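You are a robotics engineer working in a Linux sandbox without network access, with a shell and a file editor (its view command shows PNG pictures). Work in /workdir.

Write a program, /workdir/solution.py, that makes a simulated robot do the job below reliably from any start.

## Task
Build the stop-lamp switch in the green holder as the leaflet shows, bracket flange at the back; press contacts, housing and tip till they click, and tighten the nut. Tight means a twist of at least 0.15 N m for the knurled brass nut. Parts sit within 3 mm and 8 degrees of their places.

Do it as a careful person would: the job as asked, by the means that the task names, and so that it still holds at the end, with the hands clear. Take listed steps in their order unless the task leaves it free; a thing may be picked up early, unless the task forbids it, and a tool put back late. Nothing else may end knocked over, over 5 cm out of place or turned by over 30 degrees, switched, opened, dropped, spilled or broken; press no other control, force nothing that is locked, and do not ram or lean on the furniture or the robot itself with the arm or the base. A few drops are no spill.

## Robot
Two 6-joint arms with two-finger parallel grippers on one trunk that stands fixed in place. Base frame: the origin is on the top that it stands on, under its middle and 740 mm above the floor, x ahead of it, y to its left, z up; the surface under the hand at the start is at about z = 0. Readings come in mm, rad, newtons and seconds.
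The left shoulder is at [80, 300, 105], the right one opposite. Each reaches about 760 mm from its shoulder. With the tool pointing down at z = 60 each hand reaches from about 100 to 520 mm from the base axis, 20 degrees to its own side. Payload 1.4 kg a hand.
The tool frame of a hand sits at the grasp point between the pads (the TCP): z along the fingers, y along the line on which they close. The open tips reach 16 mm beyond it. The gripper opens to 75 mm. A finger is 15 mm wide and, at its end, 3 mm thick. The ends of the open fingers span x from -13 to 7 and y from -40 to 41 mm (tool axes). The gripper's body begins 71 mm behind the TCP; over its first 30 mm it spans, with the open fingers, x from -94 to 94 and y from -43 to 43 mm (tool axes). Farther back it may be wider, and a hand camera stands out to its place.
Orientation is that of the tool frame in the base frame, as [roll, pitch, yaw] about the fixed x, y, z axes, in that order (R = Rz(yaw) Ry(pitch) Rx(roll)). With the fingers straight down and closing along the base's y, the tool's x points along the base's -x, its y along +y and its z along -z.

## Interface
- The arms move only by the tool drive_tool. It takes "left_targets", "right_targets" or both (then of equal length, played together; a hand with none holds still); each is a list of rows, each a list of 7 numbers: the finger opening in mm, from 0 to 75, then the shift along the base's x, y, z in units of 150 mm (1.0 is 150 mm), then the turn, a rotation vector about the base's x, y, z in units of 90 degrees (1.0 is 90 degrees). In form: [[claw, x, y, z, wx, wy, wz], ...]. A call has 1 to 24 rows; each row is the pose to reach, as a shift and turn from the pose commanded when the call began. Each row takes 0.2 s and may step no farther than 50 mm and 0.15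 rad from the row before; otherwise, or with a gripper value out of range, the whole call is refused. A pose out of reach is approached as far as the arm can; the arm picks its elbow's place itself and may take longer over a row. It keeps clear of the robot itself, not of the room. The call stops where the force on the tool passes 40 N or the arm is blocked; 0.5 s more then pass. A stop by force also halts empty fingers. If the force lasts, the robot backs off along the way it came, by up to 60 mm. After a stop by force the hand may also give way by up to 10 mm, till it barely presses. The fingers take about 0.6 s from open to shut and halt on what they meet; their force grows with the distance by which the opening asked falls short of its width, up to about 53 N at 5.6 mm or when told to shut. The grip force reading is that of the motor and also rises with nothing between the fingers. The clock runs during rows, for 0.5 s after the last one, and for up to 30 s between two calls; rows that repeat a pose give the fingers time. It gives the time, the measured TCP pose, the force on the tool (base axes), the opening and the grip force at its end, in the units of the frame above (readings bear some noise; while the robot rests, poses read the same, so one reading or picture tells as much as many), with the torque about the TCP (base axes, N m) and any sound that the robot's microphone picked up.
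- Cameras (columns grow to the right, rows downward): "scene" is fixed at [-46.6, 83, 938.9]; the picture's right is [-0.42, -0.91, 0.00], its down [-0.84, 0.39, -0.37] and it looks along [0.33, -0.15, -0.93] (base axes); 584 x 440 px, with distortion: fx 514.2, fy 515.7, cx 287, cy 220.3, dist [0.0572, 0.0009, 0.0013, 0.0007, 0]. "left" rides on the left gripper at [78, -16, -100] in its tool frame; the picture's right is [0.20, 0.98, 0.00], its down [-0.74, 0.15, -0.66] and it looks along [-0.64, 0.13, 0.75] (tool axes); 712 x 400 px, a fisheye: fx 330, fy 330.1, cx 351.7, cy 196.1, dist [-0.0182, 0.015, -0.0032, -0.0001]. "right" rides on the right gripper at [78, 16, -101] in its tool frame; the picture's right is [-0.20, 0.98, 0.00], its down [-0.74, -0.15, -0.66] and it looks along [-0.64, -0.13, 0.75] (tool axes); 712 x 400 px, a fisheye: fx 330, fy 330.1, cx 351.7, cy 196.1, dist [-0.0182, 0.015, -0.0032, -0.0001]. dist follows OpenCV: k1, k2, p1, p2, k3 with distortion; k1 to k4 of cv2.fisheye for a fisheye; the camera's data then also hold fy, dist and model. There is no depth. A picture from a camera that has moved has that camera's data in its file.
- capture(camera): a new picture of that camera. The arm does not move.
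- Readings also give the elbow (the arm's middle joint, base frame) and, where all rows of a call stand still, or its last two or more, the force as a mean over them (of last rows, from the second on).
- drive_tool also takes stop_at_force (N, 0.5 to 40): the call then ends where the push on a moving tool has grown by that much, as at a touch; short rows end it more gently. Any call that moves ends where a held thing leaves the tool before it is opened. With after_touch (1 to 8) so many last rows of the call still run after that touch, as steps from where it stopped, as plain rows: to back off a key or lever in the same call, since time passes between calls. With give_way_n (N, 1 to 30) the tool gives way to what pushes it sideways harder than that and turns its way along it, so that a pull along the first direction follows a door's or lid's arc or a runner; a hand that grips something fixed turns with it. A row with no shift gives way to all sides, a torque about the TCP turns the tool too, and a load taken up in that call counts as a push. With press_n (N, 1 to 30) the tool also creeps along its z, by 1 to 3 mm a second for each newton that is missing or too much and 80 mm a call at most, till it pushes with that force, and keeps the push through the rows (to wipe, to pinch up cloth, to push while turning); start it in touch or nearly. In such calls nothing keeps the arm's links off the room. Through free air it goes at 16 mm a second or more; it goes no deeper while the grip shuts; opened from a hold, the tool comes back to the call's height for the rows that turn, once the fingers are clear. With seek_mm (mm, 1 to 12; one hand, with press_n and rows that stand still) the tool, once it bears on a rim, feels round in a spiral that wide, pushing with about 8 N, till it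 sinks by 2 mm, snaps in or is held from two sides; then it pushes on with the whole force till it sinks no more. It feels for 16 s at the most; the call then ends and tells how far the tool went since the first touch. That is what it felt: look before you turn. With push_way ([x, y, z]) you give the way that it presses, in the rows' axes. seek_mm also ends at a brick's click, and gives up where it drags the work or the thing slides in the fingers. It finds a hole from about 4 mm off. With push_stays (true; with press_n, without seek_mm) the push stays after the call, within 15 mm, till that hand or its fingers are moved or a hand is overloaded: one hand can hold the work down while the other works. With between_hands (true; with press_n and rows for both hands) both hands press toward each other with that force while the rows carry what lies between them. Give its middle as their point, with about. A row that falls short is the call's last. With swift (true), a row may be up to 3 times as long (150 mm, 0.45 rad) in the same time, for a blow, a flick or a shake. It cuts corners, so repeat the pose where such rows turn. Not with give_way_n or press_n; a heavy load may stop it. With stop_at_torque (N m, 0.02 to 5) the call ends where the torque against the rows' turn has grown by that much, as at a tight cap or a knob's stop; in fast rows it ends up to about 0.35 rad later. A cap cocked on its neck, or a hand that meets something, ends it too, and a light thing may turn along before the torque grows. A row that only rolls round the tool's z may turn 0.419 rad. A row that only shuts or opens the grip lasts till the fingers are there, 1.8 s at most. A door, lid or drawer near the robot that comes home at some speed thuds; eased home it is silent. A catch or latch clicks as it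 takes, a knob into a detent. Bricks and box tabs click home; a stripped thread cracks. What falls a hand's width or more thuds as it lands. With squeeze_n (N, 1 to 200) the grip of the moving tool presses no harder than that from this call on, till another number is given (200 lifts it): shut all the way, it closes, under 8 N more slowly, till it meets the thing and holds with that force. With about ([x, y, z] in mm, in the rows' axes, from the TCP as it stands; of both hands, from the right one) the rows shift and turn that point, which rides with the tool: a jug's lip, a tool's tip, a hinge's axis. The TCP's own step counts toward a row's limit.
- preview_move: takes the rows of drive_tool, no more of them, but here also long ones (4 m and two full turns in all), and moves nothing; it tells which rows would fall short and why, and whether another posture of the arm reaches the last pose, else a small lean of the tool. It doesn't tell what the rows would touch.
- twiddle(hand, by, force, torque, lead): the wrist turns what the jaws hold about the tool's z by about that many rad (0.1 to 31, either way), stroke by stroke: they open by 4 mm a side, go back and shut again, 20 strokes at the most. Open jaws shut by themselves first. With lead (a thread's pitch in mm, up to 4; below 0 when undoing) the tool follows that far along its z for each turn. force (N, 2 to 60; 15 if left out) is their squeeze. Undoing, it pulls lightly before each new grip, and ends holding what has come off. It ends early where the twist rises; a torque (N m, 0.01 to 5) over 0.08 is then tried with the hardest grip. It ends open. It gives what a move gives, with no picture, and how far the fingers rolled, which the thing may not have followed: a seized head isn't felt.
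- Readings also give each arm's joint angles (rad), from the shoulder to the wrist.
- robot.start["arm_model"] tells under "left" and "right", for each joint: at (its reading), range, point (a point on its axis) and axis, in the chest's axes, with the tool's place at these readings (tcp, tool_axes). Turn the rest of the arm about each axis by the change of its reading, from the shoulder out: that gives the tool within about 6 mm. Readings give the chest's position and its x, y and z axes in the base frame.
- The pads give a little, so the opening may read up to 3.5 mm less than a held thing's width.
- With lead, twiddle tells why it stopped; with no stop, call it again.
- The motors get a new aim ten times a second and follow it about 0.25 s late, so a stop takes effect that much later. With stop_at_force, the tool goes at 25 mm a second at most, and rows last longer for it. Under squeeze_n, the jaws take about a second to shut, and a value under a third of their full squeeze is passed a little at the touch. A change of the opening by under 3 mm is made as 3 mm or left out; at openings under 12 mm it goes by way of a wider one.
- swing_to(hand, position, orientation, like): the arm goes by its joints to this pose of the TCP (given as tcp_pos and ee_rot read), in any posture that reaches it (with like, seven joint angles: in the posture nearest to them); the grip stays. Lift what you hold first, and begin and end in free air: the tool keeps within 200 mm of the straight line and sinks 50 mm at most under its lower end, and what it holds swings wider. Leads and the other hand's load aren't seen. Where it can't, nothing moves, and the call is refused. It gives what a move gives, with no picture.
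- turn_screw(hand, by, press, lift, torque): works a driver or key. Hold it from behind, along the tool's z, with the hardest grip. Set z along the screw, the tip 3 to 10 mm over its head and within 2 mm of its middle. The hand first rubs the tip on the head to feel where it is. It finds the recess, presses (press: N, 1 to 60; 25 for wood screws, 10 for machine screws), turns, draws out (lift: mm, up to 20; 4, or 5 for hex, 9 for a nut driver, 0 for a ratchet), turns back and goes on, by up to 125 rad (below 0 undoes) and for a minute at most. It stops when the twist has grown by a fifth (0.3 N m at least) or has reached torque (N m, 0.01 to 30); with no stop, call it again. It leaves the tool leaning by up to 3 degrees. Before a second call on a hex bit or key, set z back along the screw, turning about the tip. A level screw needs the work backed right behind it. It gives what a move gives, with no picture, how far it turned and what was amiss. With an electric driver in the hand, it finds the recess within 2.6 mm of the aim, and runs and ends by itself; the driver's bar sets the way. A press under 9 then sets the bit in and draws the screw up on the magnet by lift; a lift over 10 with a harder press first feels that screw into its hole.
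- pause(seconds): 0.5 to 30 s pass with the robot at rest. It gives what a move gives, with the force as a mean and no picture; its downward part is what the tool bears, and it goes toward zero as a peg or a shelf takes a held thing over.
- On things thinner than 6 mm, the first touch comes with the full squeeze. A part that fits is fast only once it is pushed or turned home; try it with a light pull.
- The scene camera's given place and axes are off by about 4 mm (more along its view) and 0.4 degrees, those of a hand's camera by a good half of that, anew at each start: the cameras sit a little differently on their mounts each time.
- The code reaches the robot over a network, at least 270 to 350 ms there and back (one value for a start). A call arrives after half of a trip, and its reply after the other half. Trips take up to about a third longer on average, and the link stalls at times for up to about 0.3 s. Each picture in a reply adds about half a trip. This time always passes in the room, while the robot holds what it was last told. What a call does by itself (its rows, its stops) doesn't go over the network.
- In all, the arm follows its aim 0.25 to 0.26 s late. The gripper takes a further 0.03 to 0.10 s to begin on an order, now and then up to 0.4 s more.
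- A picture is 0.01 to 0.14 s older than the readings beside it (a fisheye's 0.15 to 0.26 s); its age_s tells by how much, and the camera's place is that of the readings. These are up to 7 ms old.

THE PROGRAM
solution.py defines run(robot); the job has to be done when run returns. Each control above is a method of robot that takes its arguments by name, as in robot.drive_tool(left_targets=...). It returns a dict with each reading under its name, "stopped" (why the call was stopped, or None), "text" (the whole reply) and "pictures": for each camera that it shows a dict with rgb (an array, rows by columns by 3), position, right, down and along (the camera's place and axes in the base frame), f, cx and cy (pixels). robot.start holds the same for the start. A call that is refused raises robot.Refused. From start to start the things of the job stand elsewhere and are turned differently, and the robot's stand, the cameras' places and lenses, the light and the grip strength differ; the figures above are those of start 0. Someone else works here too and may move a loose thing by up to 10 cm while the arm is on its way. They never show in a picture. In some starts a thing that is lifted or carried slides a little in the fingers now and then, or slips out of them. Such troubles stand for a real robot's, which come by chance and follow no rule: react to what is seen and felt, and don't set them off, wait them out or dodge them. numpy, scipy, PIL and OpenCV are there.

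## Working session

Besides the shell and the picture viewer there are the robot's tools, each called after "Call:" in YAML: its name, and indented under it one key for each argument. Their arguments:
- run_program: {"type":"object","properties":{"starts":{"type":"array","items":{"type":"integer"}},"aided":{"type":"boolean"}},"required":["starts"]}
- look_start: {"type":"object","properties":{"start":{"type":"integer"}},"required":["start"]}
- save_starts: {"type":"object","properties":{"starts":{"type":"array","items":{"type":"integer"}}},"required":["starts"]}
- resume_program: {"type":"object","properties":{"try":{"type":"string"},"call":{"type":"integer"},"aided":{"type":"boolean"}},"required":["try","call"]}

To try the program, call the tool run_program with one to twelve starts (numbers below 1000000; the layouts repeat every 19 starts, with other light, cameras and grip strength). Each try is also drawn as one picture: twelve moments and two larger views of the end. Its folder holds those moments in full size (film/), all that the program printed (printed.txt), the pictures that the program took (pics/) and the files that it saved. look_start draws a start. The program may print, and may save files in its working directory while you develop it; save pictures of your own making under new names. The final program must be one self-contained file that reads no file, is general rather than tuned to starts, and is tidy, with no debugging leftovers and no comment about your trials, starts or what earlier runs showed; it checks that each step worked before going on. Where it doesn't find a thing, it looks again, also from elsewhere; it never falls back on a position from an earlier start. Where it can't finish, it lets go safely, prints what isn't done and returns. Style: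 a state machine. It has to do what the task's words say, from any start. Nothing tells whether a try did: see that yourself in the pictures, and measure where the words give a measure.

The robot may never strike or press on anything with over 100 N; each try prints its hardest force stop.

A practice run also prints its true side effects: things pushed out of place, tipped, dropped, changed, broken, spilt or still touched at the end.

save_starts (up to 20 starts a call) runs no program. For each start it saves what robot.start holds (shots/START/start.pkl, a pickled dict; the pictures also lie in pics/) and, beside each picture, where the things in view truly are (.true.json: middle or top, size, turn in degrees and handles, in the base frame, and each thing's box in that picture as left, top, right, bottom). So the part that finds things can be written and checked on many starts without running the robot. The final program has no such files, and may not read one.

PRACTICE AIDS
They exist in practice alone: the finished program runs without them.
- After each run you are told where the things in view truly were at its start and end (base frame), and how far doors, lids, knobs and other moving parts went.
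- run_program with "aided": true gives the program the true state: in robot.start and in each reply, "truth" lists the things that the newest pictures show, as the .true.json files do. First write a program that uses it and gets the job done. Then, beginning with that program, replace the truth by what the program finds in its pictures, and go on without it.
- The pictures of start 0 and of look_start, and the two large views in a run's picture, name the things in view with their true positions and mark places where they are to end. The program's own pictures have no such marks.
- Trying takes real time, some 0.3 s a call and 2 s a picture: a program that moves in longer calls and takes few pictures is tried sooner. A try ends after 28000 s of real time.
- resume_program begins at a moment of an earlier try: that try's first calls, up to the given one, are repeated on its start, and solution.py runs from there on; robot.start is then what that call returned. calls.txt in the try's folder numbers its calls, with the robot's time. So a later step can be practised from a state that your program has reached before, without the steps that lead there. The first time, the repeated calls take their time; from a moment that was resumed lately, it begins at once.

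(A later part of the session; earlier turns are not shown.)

Call:
run_program:
  starts: [83,84,86,87,88,90,91,92,93]

```text
start 83: the program ran to its end; ended at 1484 s after 830 calls; force stops 0; side effects: none; picture: runs/041_start83/film.png
truly, at the start (base frame, mm): white terminal base middle [137.0, 34.0, 14.0], turned 5.0 degrees; steel spring middle [370.0, -63.0, 7.0], turned -131.0 degrees; yellow slider middle [363.0, 79.0, 8.0], turned 59.0 degrees; black plunger middle [247.0, 180.0, 20.0], turned -62.0 degrees; pedal bracket middle [165.0, -180.0, 2.0], turned 136.0 degrees; steel washer middle [264.0, -210.0, 6.0], turned -87.0 degrees; brass contact middle [263.0, 97.0, 20.0], turned -90.0 degrees; brass contact middle [263.0, 59.0, 20.0], turned -90.0 degrees; blue switch housing middle [246.0, -88.0, 26.0], turned 48.0 degrees; knurled brass nut middle [332.0, -282.0, 5.0], turned -93.0 degrees; red rubber tip middle [340.0, 12.0, 6.0], turned 91.0 degrees; fifth switch plunger middle [405.0, 286.0, 31.0], slid to 0.0 (shut 0.0, open 8.0); white door switch middle [402.0, 287.0, 8.0], turned -20.0 degrees; sixth switch plunger middle [406.0, 225.0, 31.0], slid to 0.0 (shut 0.0, open 8.0); third switch plunger middle [325.0, 286.0, 31.0], slid to 0.0 (shut 0.0, open 8.0); white door switch middle [402.0, 224.0, 8.0], turned 7.0 degrees
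truly, at the end (base frame, mm): white terminal base middle [318.0, -80.0, 25.0], turned -92.0 degrees; black plunger middle [318.0, -80.0, 69.0], turned -81.0 degrees; pedal bracket middle [320.0, -80.0, 51.0], turned -95.0 degrees; steel washer middle [318.0, -80.0, 63.0], turned -107.0 degrees; blue switch housing middle [318.0, -80.0, 51.0], turned 88.0 degrees; knurled brass nut middle [318.0, -80.0, 69.0], turned 165.0 degrees; red rubber tip middle [318.0, -80.0, 88.0], turned 31.0 degrees; white door switch middle [242.0, 289.0, 8.0], turned 13.0 degrees; white door switch middle [322.0, 287.0, 8.0], turned -20.0 degrees; leaflet middle [557.0, 430.0, 133.0], turned -90.0 degrees; leaflet middle [539.0, -157.0, 133.0], turned -88.0 degrees
truly, parts that move: fifth switch plunger slides from 0 (shut) to 8 (open) mm: 0 at the start, 0 to 0 on the way, 0 at the end; sixth switch plunger slides from 0 (shut) to 8 (open) mm: 0 at the start, 0 to 0 on the way, 0 at the end; third switch plunger slides from 0 (shut) to 8 (open) mm: 0 at the start, 0 to 0 on the way, 0 at the end; first switch plunger slides from 0 (shut) to 8 (open) mm: 0 at the start, 0 to 0 on the way, 0 at the end; second switch plunger slides from 0 (shut) to 8 (open) mm: 0 at the start, 0 to 0 on the way, 0 at the end; fourth switch plunger slides from 0 (shut) to 8 (open) mm: 0 at the start, 0 to 0 on the way, 0 at the end
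nut: tightened with 0.20 N m
The switch is built.

start 84: the program ran to its end; ended at 1422 s after 814 calls; force stops 0; side effects: none; picture: runs/041_start84/film.png
truly, at the start (base frame, mm): white terminal base middle [381.0, -145.0, 14.0], turned 73.0 degrees; steel spring middle [161.0, 40.0, 7.0], turned 28.0 degrees; yellow slider middle [238.0, -59.0, 8.0], turned 90.0 degrees; black plunger middle [277.0, -165.0, 25.0], turned 65.0 degrees; pedal bracket middle [128.0, -170.0, 2.0], turned -97.0 degrees; steel washer middle [263.0, -246.0, 18.0], turned -91.0 degrees; brass contact middle [263.0, 97.0, 20.0], turned -90.0 degrees; blue switch housing middle [313.0, -315.0, 26.0], turned 113.0 degrees; knurled brass nut middle [164.0, -72.0, 5.0], turned -149.0 degrees; red rubber tip middle [330.0, -257.0, 6.0], turned 143.0 degrees; fifth switch plunger middle [405.0, 286.0, 31.0], slid to 0.0 (shut 0.0, open 8.0); white door switch middle [402.0, 287.0, 8.0], turned -20.0 degrees; sixth switch plunger middle [406.0, 225.0, 31.0], slid to 0.0 (shut 0.0, open 8.0); third switch plunger middle [325.0, 286.0, 31.0], slid to 0.0 (shut 0.0, open 8.0); white door switch middle [402.0, 224.0, 8.0], turned 7.0 degrees; white door switch middle [322.0, 287.0, 8.0], turned -20.0 degrees
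truly, at the end (base frame, mm): white terminal base middle [318.0, -80.0, 25.0], turned 90.0 degrees; black plunger middle [318.0, -80.0, 69.0], turned -72.0 degrees; pedal bracket middle [320.0, -80.0, 51.0], turned -93.0 degrees; steel washer middle [318.0, -80.0, 63.0], turned -103.0 degrees; blue switch housing middle [318.0, -80.0, 51.0], turned 90.0 degrees; knurled brass nut middle [318.0, -80.0, 69.0], turned 20.0 degrees; red rubber tip middle [318.0, -80.0, 88.0], turned 83.0 degrees; first switch plunger middle [246.0, 289.0, 31.0], slid to 0.0 (shut 0.0, open 8.0); white door switch middle [242.0, 289.0, 8.0], turned 13.0 degrees; third switch plunger middle [325.0, 286.0, 31.0], slid to 0.0 (shut 0.0, open 8.0); white door switch middle [322.0, 287.0, 8.0], turned -20.0 degrees; second switch plunger middle [246.0, 224.0, 31.0], slid to 0.0 (shut 0.0, open 8.0); white door switch middle [242.0, 224.0, 8.0], turned 1.0 degrees; fourth switch plunger middle [326.0, 224.0, 31.0], slid to 0.0 (shut 0.0, open 8.0); white door switch middle [322.0, 224.0, 8.0], turned -4.0 degrees; fifth switch plunger middle [405.0, 286.0, 31.0], slid to 0.0 (shut 0.0, open 8.0)
truly, parts that move: fifth switch plunger slides from 0 (shut) to 8 (open) mm: 0 at the start, 0 to 0 on the way, 0 at the end; sixth switch plunger slides from 0 (shut) to 8 (open) mm: 0 at the start, 0 to 0 on the way, 0 at the end; third switch plunger slides from 0 (shut) to 8 (open) mm: 0 at the start, 0 to 0 on the way, 0 at the end; first switch plunger slides from 0 (shut) to 8 (open) mm: 0 at the start, 0 to 0 on the way, 0 at the end; second switch plunger slides from 0 (shut) to 8 (open) mm: 0 at the start, 0 to 0 on the way, 0 at the end; fourth switch plunger slides from 0 (shut) to 8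 (open) mm: 0 at the start, 0 to 0 on the way, 0 at the end
nut: stopped in row 20 (right hand): the held thing left the tool; the commanded pose is now the measured one
nut: tightened with 0.21 N m
The switch is built.

start 86: the program ran to its end; ended at 1512 s after 888 calls; force stops 0; side effects: none; picture: runs/041_start86/film.png
truly, at the start (base frame, mm): white terminal base middle [137.0, -133.0, 14.0], turned -171.0 degrees; yellow slider middle [149.0, 71.0, 8.0], turned 91.0 degrees; black plunger middle [405.0, -180.0, 20.0], turned -51.0 degrees; pedal bracket middle [319.0, -175.0, 2.0], turned -159.0 degrees; steel washer middle [263.0, -247.0, 18.0], turned -90.0 degrees; blue switch housing middle [170.0, -219.0, 26.0], turned 40.0 degrees; knurled brass nut middle [228.0, -126.0, 5.0], turned 160.0 degrees; red rubber tip middle [334.0, -249.0, 6.0], turned -4.0 degrees; fifth switch plunger middle [405.0, 286.0, 31.0], slid to 0.0 (shut 0.0, open 8.0); white door switch middle [402.0, 287.0, 8.0], turned -20.0 degrees; sixth switch plunger middle [406.0, 225.0, 31.0], slid to 0.0 (shut 0.0, open 8.0); third switch plunger middle [325.0, 286.0, 31.0], slid to 0.0 (shut 0.0, open 8.0); white door switch middle [402.0, 224.0, 8.0], turned 7.0 degrees; white door switch middle [322.0, 287.0, 8.0], turned -20.0 degrees; fourth switch plunger middle [326.0, 224.0, 31.0], slid to 0.0 (shut 0.0, open 8.0); white door switch middle [322.0, 224.0, 8.0], turned -4.0 degrees
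truly, at the end (base frame, mm): white terminal base middle [318.0, -80.0, 25.0], turned 89.0 degrees; black plunger middle [318.0, -80.0, 69.0], turned -168.0 degrees; pedal bracket middle [320.0, -80.0, 51.0], turned -96.0 degrees; steel washer middle [318.0, -80.0, 63.0], turned -129.0 degrees; blue switch housing middle [318.0, -80.0, 51.0], turned 89.0 degrees; knurled brass nut middle [318.0, -80.0, 69.0], turned 136.0 degrees; red rubber tip middle [318.0, -80.0, 88.0], turned -49.0 degrees; white door switch middle [242.0, 289.0, 8.0], turned 13.0 degrees; white door switch middle [322.0, 287.0, 8.0], turned -20.0 degrees; white door switch middle [242.0, 224.0, 8.0], turned 1.0 degrees; white door switch middle [322.0, 224.0, 8.0], turned -4.0 degrees; white door switch middle [402.0, 287.0, 8.0], turned -20.0 degrees; white door switch middle [402.0, 224.0, 8.0], turned 7.0 degrees; leaflet middle [557.0, 430.0, 133.0], turned -90.0 degrees; leaflet middle [568.0, -77.0, 133.0], turned -82.0 degrees
truly, parts that move: fifth switch plunger slides from 0 (shut) to 8 (open) mm: 0 at the start, 0 to 0 on the way, 0 at the end; sixth switch plunger slides from 0 (shut) to 8 (open) mm: 0 at the start, 0 to 0 on the way, 0 at the end; third switch plunger slides from 0 (shut) to 8 (open) mm: 0 at the start, 0 to 0 on the way, 0 at the end; fourth switch plunger slides from 0 (shut) to 8 (open) mm: 0 at the start, 0 to 0 on the way, 0 at the end; first switch plunger slides from 0 (shut) to 8 (open) mm: 0 at the start, 0 to 0 on the way, 0 at the end; second switch plunger slides from 0 (shut) to 8 (open) mm: 0 at the start, 0 to 0 on the way, 0 at the end
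nut: tightened with 0.20 N m
The switch is built.

start 87: the program ran to its end; ended at 1525 s after 850 calls; force stops 0; side effects: none; picture: runs/041_start87/film.png
truly, at the start (base frame, mm): white terminal base middle [179.0, -35.0, 14.0], turned -57.0 degrees; steel spring middle [414.0, -33.0, 7.0], turned -129.0 degrees; yellow slider middle [177.0, 38.0, 8.0], turned 74.0 degrees; black plunger middle [376.0, 64.0, 20.0], turned -97.0 degrees; pedal bracket middle [118.0, -135.0, 2.0], turned -79.0 degrees; steel washer middle [263.0, -247.0, 18.0], turned -90.0 degrees; brass contact middle [263.0, 97.0, 20.0], turned -90.0 degrees; blue switch housing middle [346.0, -16.0, 26.0], turned 93.0 degrees; knurled brass nut middle [407.0, -72.0, 5.0], turned 40.0 degrees; red rubber tip middle [354.0, -215.0, 6.0], turned 30.0 degrees; fifth switch plunger middle [405.0, 286.0, 31.0], slid to 0.0 (shut 0.0, open 8.0); white door switch middle [402.0, 287.0, 8.0], turned -20.0 degrees; sixth switch plunger middle [406.0, 225.0, 31.0], slid to 0.0 (shut 0.0, open 8.0); third switch plunger middle [325.0, 286.0, 31.0], slid to 0.0 (shut 0.0, open 8.0); white door switch middle [402.0, 224.0, 8.0], turned 7.0 degrees; white door switch middle [322.0, 287.0, 8.0], turned -20.0 degrees
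truly, at the end (base frame, mm): white terminal base middle [318.0, -80.0, 25.0], turned -89.0 degrees; black plunger middle [318.0, -80.0, 69.0], turned 11.0 degrees; pedal bracket middle [320.0, -80.0, 51.0], turned -94.0 degrees; steel washer middle [318.0, -80.0, 63.0], turned -133.0 degrees; blue switch housing middle [318.0, -80.0, 51.0], turned 91.0 degrees; knurled brass nut middle [318.0, -80.0, 69.0], turned -135.0 degrees; red rubber tip middle [319.0, -80.0, 88.0], turned -61.0 degrees; white door switch middle [242.0, 289.0, 8.0], turned 13.0 degrees; white door switch middle [322.0, 287.0, 8.0], turned -20.0 degrees; white door switch middle [242.0, 224.0, 8.0], turned 1.0 degrees; white door switch middle [322.0, 224.0, 8.0], turned -4.0 degrees; white door switch middle [402.0, 287.0, 8.0], turned -20.0 degrees; white door switch middle [402.0, 224.0, 8.0], turned 7.0 degrees; leaflet middle [557.0, 430.0, 133.0], turned -90.0 degrees; leaflet middle [556.0, -73.0, 133.0], turned -87.0 degrees
truly, parts that move: fifth switch plunger slides from 0 (shut) to 8 (open) mm: 0 at the start, 0 to 0 on the way, 0 at the end; sixth switch plunger slides from 0 (shut) to 8 (open) mm: 0 at the start, 0 to 0 on the way, 0 at the end; third switch plunger slides from 0 (shut) to 8 (open) mm: 0 at the start, 0 to 0 on the way, 0 at the end; first switch plunger slides from 0 (shut) to 8 (open) mm: 0 at the start, 0 to 0 on the way, 0 at the end; second switch plunger slides from 0 (shut) to 8 (open) mm: 0 at the start, 0 to 0 on the way, 0 at the end; fourth switch plunger slides from 0 (shut) to 8 (open) mm: 0 at the start, 0 to 0 on the way, 0 at the end
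nut: tightened with 0.21 N m
The switch is built.

start 88: the program ran to its end; ended at 1374 s after 788 calls; force stops 0; side effects: none; picture: runs/041_start88/film.png
truly, at the start (base frame, mm): white terminal base middle [412.0, -338.0, 14.0], turned -111.0 degrees; steel spring middle [354.0, -29.0, 7.0], turned 130.0 degrees; yellow slider middle [321.0, -331.0, 8.0], turned 30.0 degrees; black plunger middle [231.0, 70.0, 20.0], turned 156.0 degrees; pedal bracket middle [187.0, -355.0, 2.0], turned 166.0 degrees; steel washer middle [266.0, -323.0, 6.0], turned -100.0 degrees; blue switch housing middle [200.0, -88.0, 26.0], turned 157.0 degrees; knurled brass nut middle [368.0, -225.0, 5.0], turned 160.0 degrees; red rubber tip middle [324.0, -67.0, 6.0], turned -127.0 degrees; fifth switch plunger middle [405.0, 186.0, 31.0], slid to 0.0 (shut 0.0, open 8.0); white door switch middle [402.0, 187.0, 8.0], turned -20.0 degrees; leaflet middle [557.0, 330.0, 133.0], turned -90.0 degrees; third switch plunger middle [325.0, 186.0, 31.0], slid to 0.0 (shut 0.0, open 8.0); white door switch middle [322.0, 187.0, 8.0], turned -20.0 degrees; leaflet middle [560.0, -181.0, 133.0], turned -94.0 degrees; sixth switch plunger middle [406.0, 125.0, 31.0], slid to 0.0 (shut 0.0, open 8.0)
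truly, at the end (base frame, mm): white terminal base middle [318.0, -180.0, 25.0], turned 88.0 degrees; black plunger middle [318.0, -180.0, 69.0], turned 73.0 degrees; pedal bracket middle [320.0, -180.0, 51.0], turned -96.0 degrees; steel washer middle [318.0, -181.0, 63.0], turned -85.0 degrees; blue switch housing middle [318.0, -180.0, 51.0], turned -92.0 degrees; knurled brass nut middle [318.0, -180.0, 69.0], turned 106.0 degrees; red rubber tip middle [318.0, -180.0, 88.0], turned 173.0 degrees; white door switch middle [242.0, 189.0, 8.0], turned 13.0 degrees; third switch plunger middle [325.0, 186.0, 31.0], slid to 0.0 (shut 0.0, open 8.0); white door switch middle [322.0, 187.0, 8.0], turned -20.0 degrees; fifth switch plunger middle [405.0, 186.0, 31.0], slid to 0.0 (shut 0.0, open 8.0); second switch plunger middle [246.0, 124.0, 31.0], slid to 0.0 (shut 0.0, open 8.0); white door switch middle [402.0, 187.0, 8.0], turned -20.0 degrees; white door switch middle [242.0, 124.0, 8.0], turned 1.0 degrees; fourth switch plunger middle [326.0, 124.0, 31.0], slid to 0.0 (shut 0.0, open 8.0); white door switch middle [322.0, 124.0, 8.0], turned -4.0 degrees
truly, parts that move: fifth switch plunger slides from 0 (shut) to 8 (open) mm: 0 at the start, 0 to 0 on the way, 0 at the end; third switch plunger slides from 0 (shut) to 8 (open) mm: 0 at the start, 0 to 0 on the way, 0 at the end; sixth switch plunger slides from 0 (shut) to 8 (open) mm: 0 at the start, 0 to 0 on the way, 0 at the end; first switch plunger slides from 0 (shut) to 8 (open) mm: 0 at the start, 0 to 0 on the way, 0 at the end; second switch plunger slides from 0 (shut) to 8 (open) mm: 0 at the start, 0 to 0 on the way, 0 at the end; fourth switch plunger slides from 0 (shut) to 8 (open) mm: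 0 at the start, 0 to 0 on the way, 0 at the end
nut: tightened with 0.21 N m
The switch is built.

start 90: the program ran to its end; ended at 1351 s after 835 calls; force stops 0; side effects: none; picture: runs/041_start90/film.png
truly, at the start (base frame, mm): white terminal base middle [196.0, -19.0, 14.0], turned -27.0 degrees; steel spring middle [311.0, -238.0, 7.0], turned -58.0 degrees; yellow slider middle [368.0, -140.0, 8.0], turned -44.0 degrees; black plunger middle [222.0, -242.0, 20.0], turned 126.0 degrees; pedal bracket middle [266.0, -135.0, 4.0], turned 51.0 degrees; steel washer middle [270.0, -228.0, 6.0], turned -96.0 degrees; blue switch housing middle [365.0, -252.0, 26.0], turned 124.0 degrees; knurled brass nut middle [386.0, 9.0, 5.0], turned 6.0 degrees; red rubber tip middle [332.0, -170.0, 6.0], turned 63.0 degrees; fifth switch plunger middle [405.0, 286.0, 31.0], slid to 0.0 (shut 0.0, open 8.0); white door switch middle [402.0, 287.0, 8.0], turned -20.0 degrees; sixth switch plunger middle [406.0, 225.0, 31.0], slid to 0.0 (shut 0.0, open 8.0); third switch plunger middle [325.0, 286.0, 31.0], slid to 0.0 (shut 0.0, open 8.0); white door switch middle [402.0, 224.0, 8.0], turned 7.0 degrees; white door switch middle [322.0, 287.0, 8.0], turned -20.0 degrees; fourth switch plunger middle [326.0, 224.0, 31.0], slid to 0.0 (shut 0.0, open 8.0)
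truly, at the end (base frame, mm): white terminal base middle [318.0, -80.0, 25.0], turned -90.0 degrees; black plunger middle [318.0, -80.0, 69.0], turned 107.0 degrees; pedal bracket middle [320.0, -80.0, 51.0], turned -94.0 degrees; steel washer middle [318.0, -80.0, 63.0], turned 73.0 degrees; blue switch housing middle [318.0, -80.0, 51.0], turned -90.0 degrees; knurled brass nut middle [318.0, -80.0, 69.0], turned 116.0 degrees; red rubber tip middle [318.0, -79.0, 88.0], turned 48.0 degrees; first switch plunger middle [246.0, 289.0, 31.0], slid to 0.0 (shut 0.0, open 8.0); white door switch middle [242.0, 289.0, 8.0], turned 13.0 degrees; white door switch middle [322.0, 287.0, 8.0], turned -20.0 degrees; second switch plunger middle [246.0, 224.0, 31.0], slid to 0.0 (shut 0.0, open 8.0); white door switch middle [242.0, 224.0, 8.0], turned 1.0 degrees; white door switch middle [322.0, 224.0, 8.0], turned -4.0 degrees; white door switch middle [402.0, 287.0, 8.0], turned -20.0 degrees; sixth switch plunger middle [406.0, 225.0, 31.0], slid to 0.0 (shut 0.0, open 8.0); white door switch middle [402.0, 224.0, 8.0], turned 7.0 degrees
truly, parts that move: fifth switch plunger slides from 0 (shut) to 8 (open) mm: 0 at the start, 0 to 0 on the way, 0 at the end; sixth switch plunger slides from 0 (shut) to 8 (open) mm: 0 at the start, 0 to 0 on the way, 0 at the end; third switch plunger slides from 0 (shut) to 8 (open) mm: 0 at the start, 0 to 0 on the way, 0 at the end; fourth switch plunger slides from 0 (shut) to 8 (open) mm: 0 at the start, 0 to 0 on the way, 0 at the end; first switch plunger slides from 0 (shut) to 8 (open) mm: 0 at the start, 0 to 0 on the way, 0 at the end; second switch plunger slides from 0 (shut) to 8 (open) mm: 0 at the start, 0 to 0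 on the way, 0 at the end
nut: tightened with 0.22 N m
The switch is built.

start 91: the program ran to its end; ended at 1454 s after 793 calls; force stops 0; side effects: none; picture: runs/041_start91/film.png
truly, at the start (base frame, mm): white terminal base middle [322.0, 72.0, 14.0], turned 134.0 degrees; steel spring middle [281.0, -27.0, 7.0], turned 176.0 degrees; yellow slider middle [276.0, -119.0, 8.0], turned 22.0 degrees; black plunger middle [188.0, -45.0, 20.0], turned -148.0 degrees; pedal bracket middle [250.0, -350.0, 2.0], turned -81.0 degrees; steel washer middle [255.0, -215.0, 6.0], turned -98.0 degrees; brass contact middle [263.0, 97.0, 20.0], turned -90.0 degrees; brass contact middle [263.0, 59.0, 20.0], turned -90.0 degrees; blue switch housing middle [361.0, -6.0, 26.0], turned -106.0 degrees; knurled brass nut middle [322.0, -384.0, 5.0], turned -147.0 degrees; red rubber tip middle [177.0, -168.0, 6.0], turned -14.0 degrees; fifth switch plunger middle [405.0, 286.0, 31.0], slid to 0.0 (shut 0.0, open 8.0); white door switch middle [402.0, 287.0, 8.0], turned -20.0 degrees; sixth switch plunger middle [406.0, 225.0, 31.0], slid to 0.0 (shut 0.0, open 8.0); third switch plunger middle [325.0, 286.0, 31.0], slid to 0.0 (shut 0.0, open 8.0); white door switch middle [402.0, 224.0, 8.0], turned 7.0 degrees
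truly, at the end (base frame, mm): white terminal base middle [318.0, -80.0, 25.0], turned -90.0 degrees; black plunger middle [317.0, -80.0, 69.0], turned -165.0 degrees; pedal bracket middle [319.0, -80.0, 51.0], turned -94.0 degrees; steel washer middle [318.0, -80.0, 63.0], turned -101.0 degrees; blue switch housing middle [318.0, -80.0, 51.0], turned -90.0 degrees; knurled brass nut middle [318.0, -80.0, 69.0], turned 104.0 degrees; red rubber tip middle [317.0, -80.0, 88.0], turned -105.0 degrees; first switch plunger middle [246.0, 289.0, 31.0], slid to 0.0 (shut 0.0, open 8.0); white door switch middle [242.0, 289.0, 8.0], turned 13.0 degrees; third switch plunger middle [325.0, 286.0, 31.0], slid to 0.0 (shut 0.0, open 8.0); white door switch middle [322.0, 287.0, 8.0], turned -20.0 degrees; second switch plunger middle [246.0, 224.0, 31.0], slid to 0.0 (shut 0.0, open 8.0); white door switch middle [242.0, 224.0, 8.0], turned 1.0 degrees; fourth switch plunger middle [326.0, 224.0, 31.0], slid to 0.0 (shut 0.0, open 8.0); white door switch middle [322.0, 224.0, 8.0], turned -4.0 degrees; fifth switch plunger middle [405.0, 286.0, 31.0], slid to 0.0 (shut 0.0, open 8.0)
truly, parts that move: fifth switch plunger slides from 0 (shut) to 8 (open) mm: 0 at the start, 0 to 0 on the way, 0 at the end; sixth switch plunger slides from 0 (shut) to 8 (open) mm: 0 at the start, 0 to 0 on the way, 0 at the end; third switch plunger slides from 0 (shut) to 8 (open) mm: 0 at the start, 0 to 0 on the way, 0 at the end; first switch plunger slides from 0 (shut) to 8 (open) mm: 0 at the start, 0 to 0 on the way, 0 at the end; second switch plunger slides from 0 (shut) to 8 (open) mm: 0 at the start, 0 to 0 on the way, 0 at the end; fourth switch plunger slides from 0 (shut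) to 8 (open) mm: 0 at the start, 0 to 0 on the way, 0 at the end
bracket: stopped in row 8 (right hand): the held thing left the tool; the commanded pose is now the measured one
nut: tightened with 0.20 N m
The switch is built.

start 92: the program ran to its end; ended at 1417 s after 826 calls; force stops 0; side effects: none; picture: runs/041_start92/film.png
truly, at the start (base frame, mm): white terminal base middle [215.0, -68.0, 14.0], turned -143.0 degrees; steel spring middle [375.0, -129.0, 7.0], turned -10.0 degrees; yellow slider middle [367.0, 161.0, 8.0], turned -39.0 degrees; black plunger middle [182.0, -196.0, 20.0], turned 174.0 degrees; pedal bracket middle [156.0, -122.0, 2.0], turned 18.0 degrees; steel washer middle [263.0, -247.0, 18.0], turned -90.0 degrees; brass contact middle [263.0, 97.0, 20.0], turned -90.0 degrees; brass contact middle [263.0, 59.0, 20.0], turned -90.0 degrees; blue switch housing middle [360.0, -338.0, 26.0], turned -64.0 degrees; knurled brass nut middle [333.0, -165.0, 5.0], turned -83.0 degrees; red rubber tip middle [346.0, -231.0, 6.0], turned -48.0 degrees; fifth switch plunger middle [405.0, 286.0, 31.0], slid to 0.0 (shut 0.0, open 8.0); white door switch middle [402.0, 287.0, 8.0], turned -20.0 degrees; sixth switch plunger middle [406.0, 225.0, 31.0], slid to 0.0 (shut 0.0, open 8.0); third switch plunger middle [325.0, 286.0, 31.0], slid to 0.0 (shut 0.0, open 8.0); white door switch middle [402.0, 224.0, 8.0], turned 7.0 degrees
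truly, at the end (base frame, mm): white terminal base middle [318.0, -80.0, 25.0], turned -90.0 degrees; black plunger middle [319.0, -80.0, 69.0], turned 35.0 degrees; pedal bracket middle [320.0, -80.0, 51.0], turned -93.0 degrees; steel washer middle [318.0, -80.0, 63.0], turned 135.0 degrees; blue switch housing middle [318.0, -80.0, 51.0], turned -90.0 degrees; knurled brass nut middle [318.0, -80.0, 69.0], turned 148.0 degrees; red rubber tip middle [319.0, -80.0, 88.0], turned -122.0 degrees; first switch plunger middle [246.0, 289.0, 31.0], slid to 0.0 (shut 0.0, open 8.0); white door switch middle [242.0, 289.0, 8.0], turned 13.0 degrees; third switch plunger middle [325.0, 286.0, 31.0], slid to 0.0 (shut 0.0, open 8.0); white door switch middle [322.0, 287.0, 8.0], turned -20.0 degrees; second switch plunger middle [246.0, 224.0, 31.0], slid to 0.0 (shut 0.0, open 8.0); white door switch middle [242.0, 224.0, 8.0], turned 1.0 degrees; fourth switch plunger middle [326.0, 224.0, 31.0], slid to 0.0 (shut 0.0, open 8.0); white door switch middle [322.0, 224.0, 8.0], turned -4.0 degrees; fifth switch plunger middle [405.0, 286.0, 31.0], slid to 0.0 (shut 0.0, open 8.0)
truly, parts that move: fifth switch plunger slides from 0 (shut) to 8 (open) mm: 0 at the start, 0 to 0 on the way, 0 at the end; sixth switch plunger slides from 0 (shut) to 8 (open) mm: 0 at the start, 0 to 0 on the way, 0 at the end; third switch plunger slides from 0 (shut) to 8 (open) mm: 0 at the start, 0 to 0 on the way, 0 at the end; first switch plunger slides from 0 (shut) to 8 (open) mm: 0 at the start, 0 to 0 on the way, 0 at the end; second switch plunger slides from 0 (shut) to 8 (open) mm: 0 at the start, 0 to 0 on the way, 0 at the end; fourth switch plunger slides from 0 (shut) to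 8 (open) mm: 0 at the start, 0 to 0 on the way, 0 at the end
nut: tightened with 0.23 N m
The switch is built.

start 93: the program ran to its end; ended at 1452 s after 810 calls; force stops 0; side effects: none; picture: runs/041_start93/film.png
truly, at the start (base frame, mm): white terminal base middle [74.0, 91.0, 14.0], turned -136.0 degrees; steel spring middle [193.0, -121.0, 7.0], turned 98.0 degrees; yellow slider middle [325.0, 88.0, 8.0], turned 29.0 degrees; black plunger middle [254.0, 107.0, 20.0], turned -179.0 degrees; pedal bracket middle [103.0, -116.0, 2.0], turned -126.0 degrees; steel washer middle [210.0, -213.0, 6.0], turned -81.0 degrees; blue switch housing middle [302.0, -8.0, 26.0], turned -17.0 degrees; knurled brass nut middle [252.0, -348.0, 5.0], turned 17.0 degrees; red rubber tip middle [316.0, -138.0, 6.0], turned 86.0 degrees; fifth switch plunger middle [355.0, 286.0, 31.0], slid to 0.0 (shut 0.0, open 8.0); white door switch middle [352.0, 287.0, 8.0], turned -20.0 degrees; sixth switch plunger middle [356.0, 225.0, 31.0], slid to 0.0 (shut 0.0, open 8.0); white door switch middle [352.0, 224.0, 8.0], turned 7.0 degrees; third switch plunger middle [275.0, 286.0, 31.0], slid to 0.0 (shut 0.0, open 8.0); white door switch middle [272.0, 287.0, 8.0], turned -20.0 degrees; leaflet middle [507.0, 430.0, 133.0], turned -90.0 degrees
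truly, at the end (base frame, mm): white terminal base middle [268.0, -80.0, 25.0], turned 88.0 degrees; black plunger middle [268.0, -80.0, 69.0], turned 160.0 degrees; pedal bracket middle [270.0, -80.0, 51.0], turned -95.0 degrees; steel washer middle [268.0, -81.0, 63.0], turned -105.0 degrees; blue switch housing middle [268.0, -80.0, 51.0], turned 88.0 degrees; knurled brass nut middle [268.0, -80.0, 69.0], turned -54.0 degrees; red rubber tip middle [268.0, -80.0, 88.0], turned -18.0 degrees; third switch plunger middle [275.0, 286.0, 31.0], slid to 0.0 (shut 0.0, open 8.0); white door switch middle [272.0, 287.0, 8.0], turned -20.0 degrees; first switch plunger middle [196.0, 289.0, 31.0], slid to 0.0 (shut 0.0, open 8.0); white door switch middle [192.0, 289.0, 8.0], turned 13.0 degrees; fifth switch plunger middle [355.0, 286.0, 31.0], slid to 0.0 (shut 0.0, open 8.0); white door switch middle [352.0, 287.0, 8.0], turned -20.0 degrees; fourth switch plunger middle [276.0, 224.0, 31.0], slid to 0.0 (shut 0.0, open 8.0); white door switch middle [272.0, 224.0, 8.0], turned -4.0 degrees; second switch plunger middle [196.0, 224.0, 31.0], slid to 0.0 (shut 0.0, open 8.0)
truly, parts that move: fifth switch plunger slides from 0 (shut) to 8 (open) mm: 0 at the start, 0 to 0 on the way, 0 at the end; sixth switch plunger slides from 0 (shut) to 8 (open) mm: 0 at the start, 0 to 0 on the way, 0 at the end; third switch plunger slides from 0 (shut) to 8 (open) mm: 0 at the start, 0 to 0 on the way, 0 at the end; first switch plunger slides from 0 (shut) to 8 (open) mm: 0 at the start, 0 to 0 on the way, 0 at the end; fourth switch plunger slides from 0 (shut) to 8 (open) mm: 0 at the start, 0 to 0 on the way, 0 at the end; second switch plunger slides from 0 (shut) to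 8 (open) mm: 0 at the start, 0 to 0 on the way, 0 at the end
nut: tightened with 0.24 N m
The switch is built.
```

```bash
cd /workdir; for s in 83 84 86 87 88 90 91 92 93; do echo "--- $s"; grep -E "check (housing|bracket)|TROUBLE|STOPPED" runs/041_start$s/log.txt | cut -c1-150; done
```

```text
--- 83
[403] check housing 0.78 0.88 507 (0.3 0.1 0.4 | 0.3 -0.6 0.1) <0.1 0.5 25.4 t1 y0>
[494] check bracket 0.99 0.99 173 (-0.3 -0.1 0.2 | 0.2 -0.7 -0.8) <-0.4 0.2 60.4 t1 y2>
--- 84
[396] check housing 0.72 0.94 513 (0.5 0.1 0.2 | 0.1 -0.4 0.3) <0.2 0.5 25.4 t0 y0>
[485] check bracket 0.83 1.0 152 (0.0 -0.1 0.3 | -0.3 0.4 0.0) <-0.0 0.5 60.7 t0 y3>
[674] STOPPED drive_tool stopped in row 20 (right hand): the held thing left the tool; the commanded pose is now the measured one
[674] TROUBLE run_down stopped in row 20 (right hand): the held thing left the tool; the commanded pose is now the measured one
--- 86
[395] check housing 0.74 0.9 507 (-0.1 -0.3 0.4 | 0.0 -0.7 -0.4) <0.4 -0.0 25.5 t1 y-1>
[468] check bracket 0.95 0.98 173 (0.2 -0.0 0.0 | 0.1 -0.5 -0.7) <0.5 -0.1 60.2 t0 y1>
--- 87
[413] check housing 0.73 0.9 546 (-0.1 -0.4 0.7 | 0.8 -0.1 0.2) <0.4 0.1 25.5 t1 y-0>
[486] check bracket 0.91 0.96 174 (0.3 -0.2 0.1 | 0.3 -0.4 -0.4) <0.3 0.1 60.5 t1 y2>
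--- 88
[426] check housing 0.76 0.9 541 (0.5 -0.6 0.7 | 0.5 -0.0 0.1) <0.0 -0.4 25.5 t1 y-0>
[475] check bracket 0.95 0.95 198 (-0.7 0.9 0.1 | 0.2 -0.5 -3.3) <-0.9 0.7 60.3 t1 y-1>
--- 90
[427] check housing 0.72 0.88 517 (-0.2 -0.6 0.5 | 0.7 0.3 0.4) <0.0 -0.2 25.3 t1 y0>
[483] check bracket 0.91 0.97 176 (0.6 -0.1 0.2 | 0.3 -0.4 -0.3) <0.5 -0.2 60.5 t0 y2>
--- 91
[389] check housing 0.74 0.88 547 (0.0 -0.3 0.6 | 1.0 -0.2 0.1) <0.4 -0.3 25.5 t1 y-0>
[426] STOPPED drive_tool stopped in row 8 (right hand): the held thing left the tool; the commanded pose is now the measured one
[426] TROUBLE grasp stopped in row 8 (right hand): the held thing left the tool; the commanded pose is now the measured one
[433] check bracket 0.37 0.0 197 (-1.4 -0.7 -1.3 | 0.3 4.0 -1.3) <-1.1 -1.7 59.1 t4 y1>
[433] check bracket 0.27 0.0 350 (-1.3 -0.6 4.4 | 0.2 1.2 1.1) <-1.1 -1.5 64.8 t1 y3>
[511] check bracket 0.92 1.0 202 (-0.9 0.0 0.2 | 0.2 -0.6 -3.1) <-0.6 -0.3 60.5 t1 y-1>
--- 92
[410] check housing 0.71 0.93 491 (-0.2 0.0 0.2 | -0.0 -0.4 0.4) <0.2 0.4 25.3 t0 y0>
[479] check bracket 0.81 1.0 163 (-0.5 0.0 0.4 | -0.1 -0.2 -0.1) <-0.8 0.6 60.7 t0 y3>
--- 93
[401] check housing 0.75 0.92 509 (-0.7 0.4 0.1 | 0.5 -0.0 -0.2) <-0.2 -0.0 25.2 t1 y-0>
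[473] check bracket 0.99 0.93 180 (0.0 0.2 0.2 | 0.1 -0.5 -2.6) <-0.5 0.4 60.3 t1 y0>
```

View /workdir/runs/041_start88/film.png

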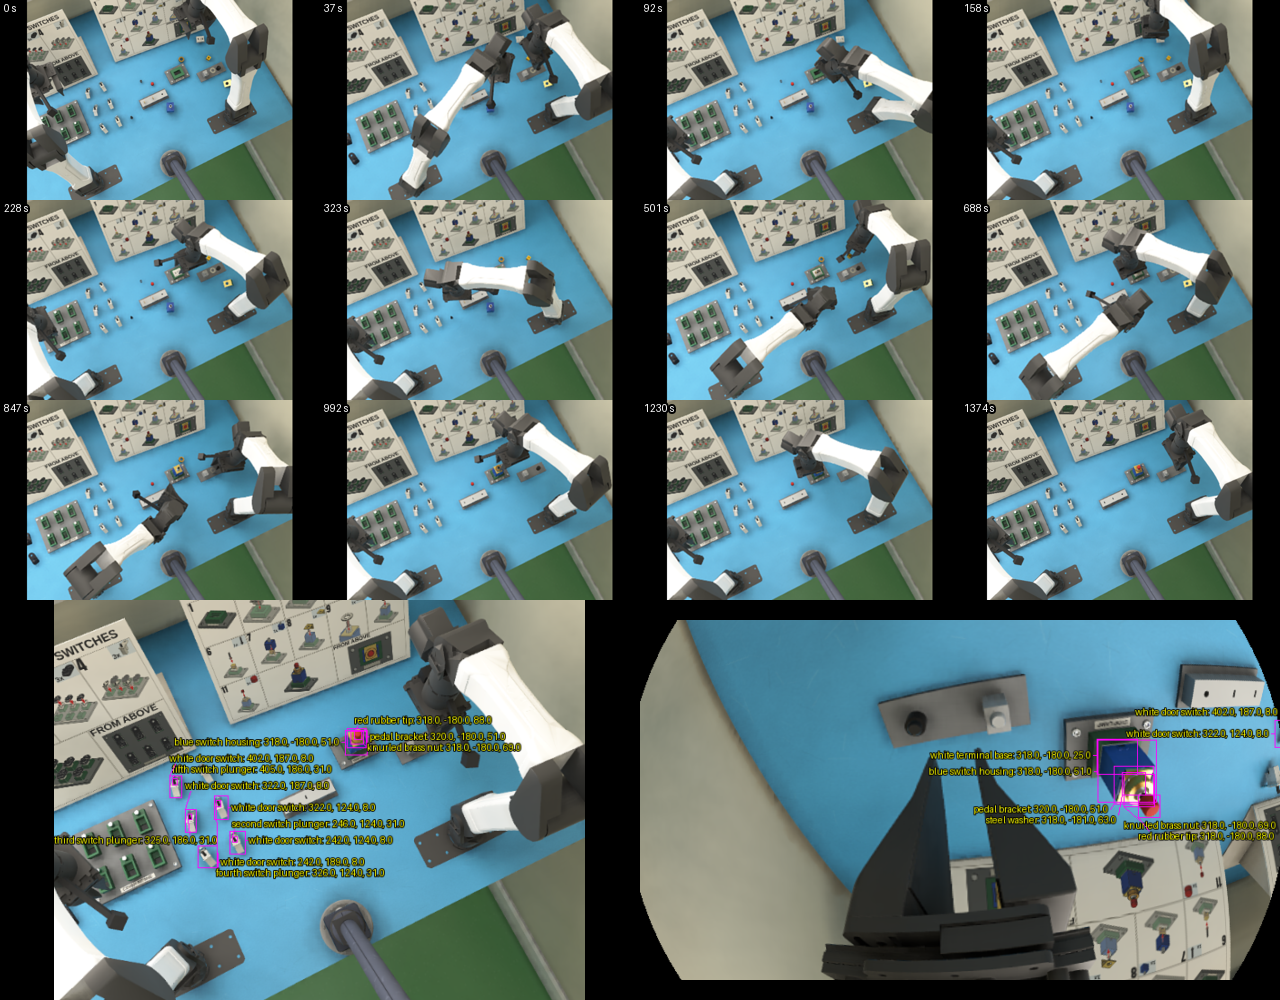

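```bash
cd /workdir
cat exp/cfg_scatter.py exp/cfg_fuzz.py
```

```text
def patch(job):
    import os
    k = 0
    while True:
        try: os.mkdir("/tmp/scatter_%d" % k); break
        except FileExistsError: k += 1
    rng = np.random.default_rng(k + 100)
    pending = {STEPS[(4 * k + 3 * j) % 11].name for j in range(4)}
    note("SCATTER", k, sorted(pending))
    plain = job.approach
    def approach(arm, tool, lift):
        bench = job.bench
        if arm.side in bench.held and job.step.name in pending:
            over = arm.reach(shifted(tool, lift * Z))
            goal = None if over is None else bench.raised(arm, over, max(14, bench.ceiling + 16 - carry(shifted(tool, lift * Z), FINGER_ENDS)[:, 2].min()))
            path = None if goal is None else bench.route(arm, goal, 8)
            if path:
                pending.discard(job.step.name)
                rows = arm.spread(path, 36); rows = rows[:max(1, min(len(rows) - 2, int(rng.integers(3, 10))))]
                arm.bias, arm.jitter = np.zeros((2, 6))
                arm.send(rows); arm.set_grip(arm.opening + 14); arm.set_grip(0)
                note("SCATTER drop", job.step.name, show_pose(bench, job.part()))
                arm.forget_command()
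                raise Stopped("test drop")
        plain(arm, tool, lift)
    job.approach = approach
    Job.__getstate__ = lambda s: {a: b for a, b in s.__dict__.items() if a != "approach"}
def patch(job):
    import os
    k = 0
    while True:
        try: os.mkdir("/tmp/scatter_%d" % k); break
        except FileExistsError: k += 1
    rng = np.random.default_rng(k + int(time.time()) // 10000)
    PLAN = [("slider", "left contact"), ("tip", "bracket"), ("left contact", "spring"), ("base", "washer"), ("bracket", "nut"),
            ("plunger", "slider"), ("housing", "tip"), ("spring", "base"), ("washer", "plunger")][k % 9]
    note("FUZZ", k, PLAN)
    bench, V, S = job.bench, {}, dict(cycle=0, calls=0, t0=0, which=0, force=False, n=0)
    by = {s.name: s for s in STEPS}
    def true_of(point):
        word = job.step.name.split()[-1]
        c = [t for t in Dev.truth or [] if t["name"].endswith(word) and "switch plunger" not in t["name"]]
        t = min(c, key=lambda t: norm(np.array(t["centre"]) - point), default=None)
        return t and "true %s t%s y%s" % (t["centre"], t.get("tilt"), t.get("yaw"))
    def begin(name):
        for s in STEPS: bench.things.pop("v " + s.name, None)
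        for s in STEPS[:STEPS.index(by[name])]: bench.put("v " + s.name, s.kind.shape, V[s.name])
        job.todo = [by[name]] + [s for s in STEPS if s.name != name]; job.done = []
        S["calls"], S["n"] = Dev.calls, 0
    def next_part():
        if not V:
            V["holder"] = bench.holder
            for s in STEPS: V[s.name] = pose(carry(V[s.host], s.seat), bench.holder[:3, :3])
            job.seat = lambda step=None: V[(step or job.step).name]
            job.point_of = lambda name, point: carry(V[name], point)
            begin(PLAN[0])
        t = bench.right.reply["t"]
        if t > 1500: return job.park
        if S["which"] == 0 and t > 800: S["which"] = 1; begin(PLAN[1])
        Job.next_part(job); S["calls"] = Dev.calls
        return job.find
    def plan():
        place = bench.things[job.step.name][1]; c = carry(place, job.step.kind.centre)
        note("FOUND", job.step.name, c.round(), show_pose(bench, place), true_of(c))
        if S["force"]: S["force"] = False; job.hold = None; return job.shove
        return Job.plan(job)
    def align():
        arm, hold = bench.right, job.hold
        job.approach(arm, hold.tool, hold.site.lift); bench.look(arm)
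        note("CYCLE ok", job.step.name, S["n"], "tries", job.tries, "calls", Dev.calls - S["calls"], true_of(job.part()[:3, 3])); S["n"] += 1
        for _ in range(200):
            p = bench.holder[:3, 3] + [rng.uniform(-190, 70), rng.uniform(-230, 190), rng.uniform(75, 125)]
            if norm((p - bench.holder[:3, 3])[:2]) < 55: continue
            q = arm.reach(pose(p, arm.attitude(p, *rng.uniform([-1.5, -0.6, -0.7], [1.5, 0.7, 0.7]))))
            if q is not None and bench.clearance(arm, q) > 10 and bench.go(arm, q): break
        arm.set_grip(arm.opening + 14)
        note("DROP", show_pose(bench, job.part()))
        job.forget_part(carry(job.part(), job.step.kind.centre)); del bench.held["right"]
        S["force"] = rng.uniform() < 0.15
        return job.next_part
    def give_up():
        note("CYCLE FAIL", job.step.name, S["n"], "calls", Dev.calls - S["calls"])
        try: Job.give_up(job)
        except Exception: pass
        if S["which"]: return job.park
        S["which"] = 1; begin(PLAN[1]); return job.next_part
    def audit(): return job.find
    for f in (next_part, plan, align, give_up, audit): setattr(job, f.__name__, f)
    Job.__getstate__ = lambda s: {a: b for a, b in s.__dict__.items() if not callable(b)}
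```

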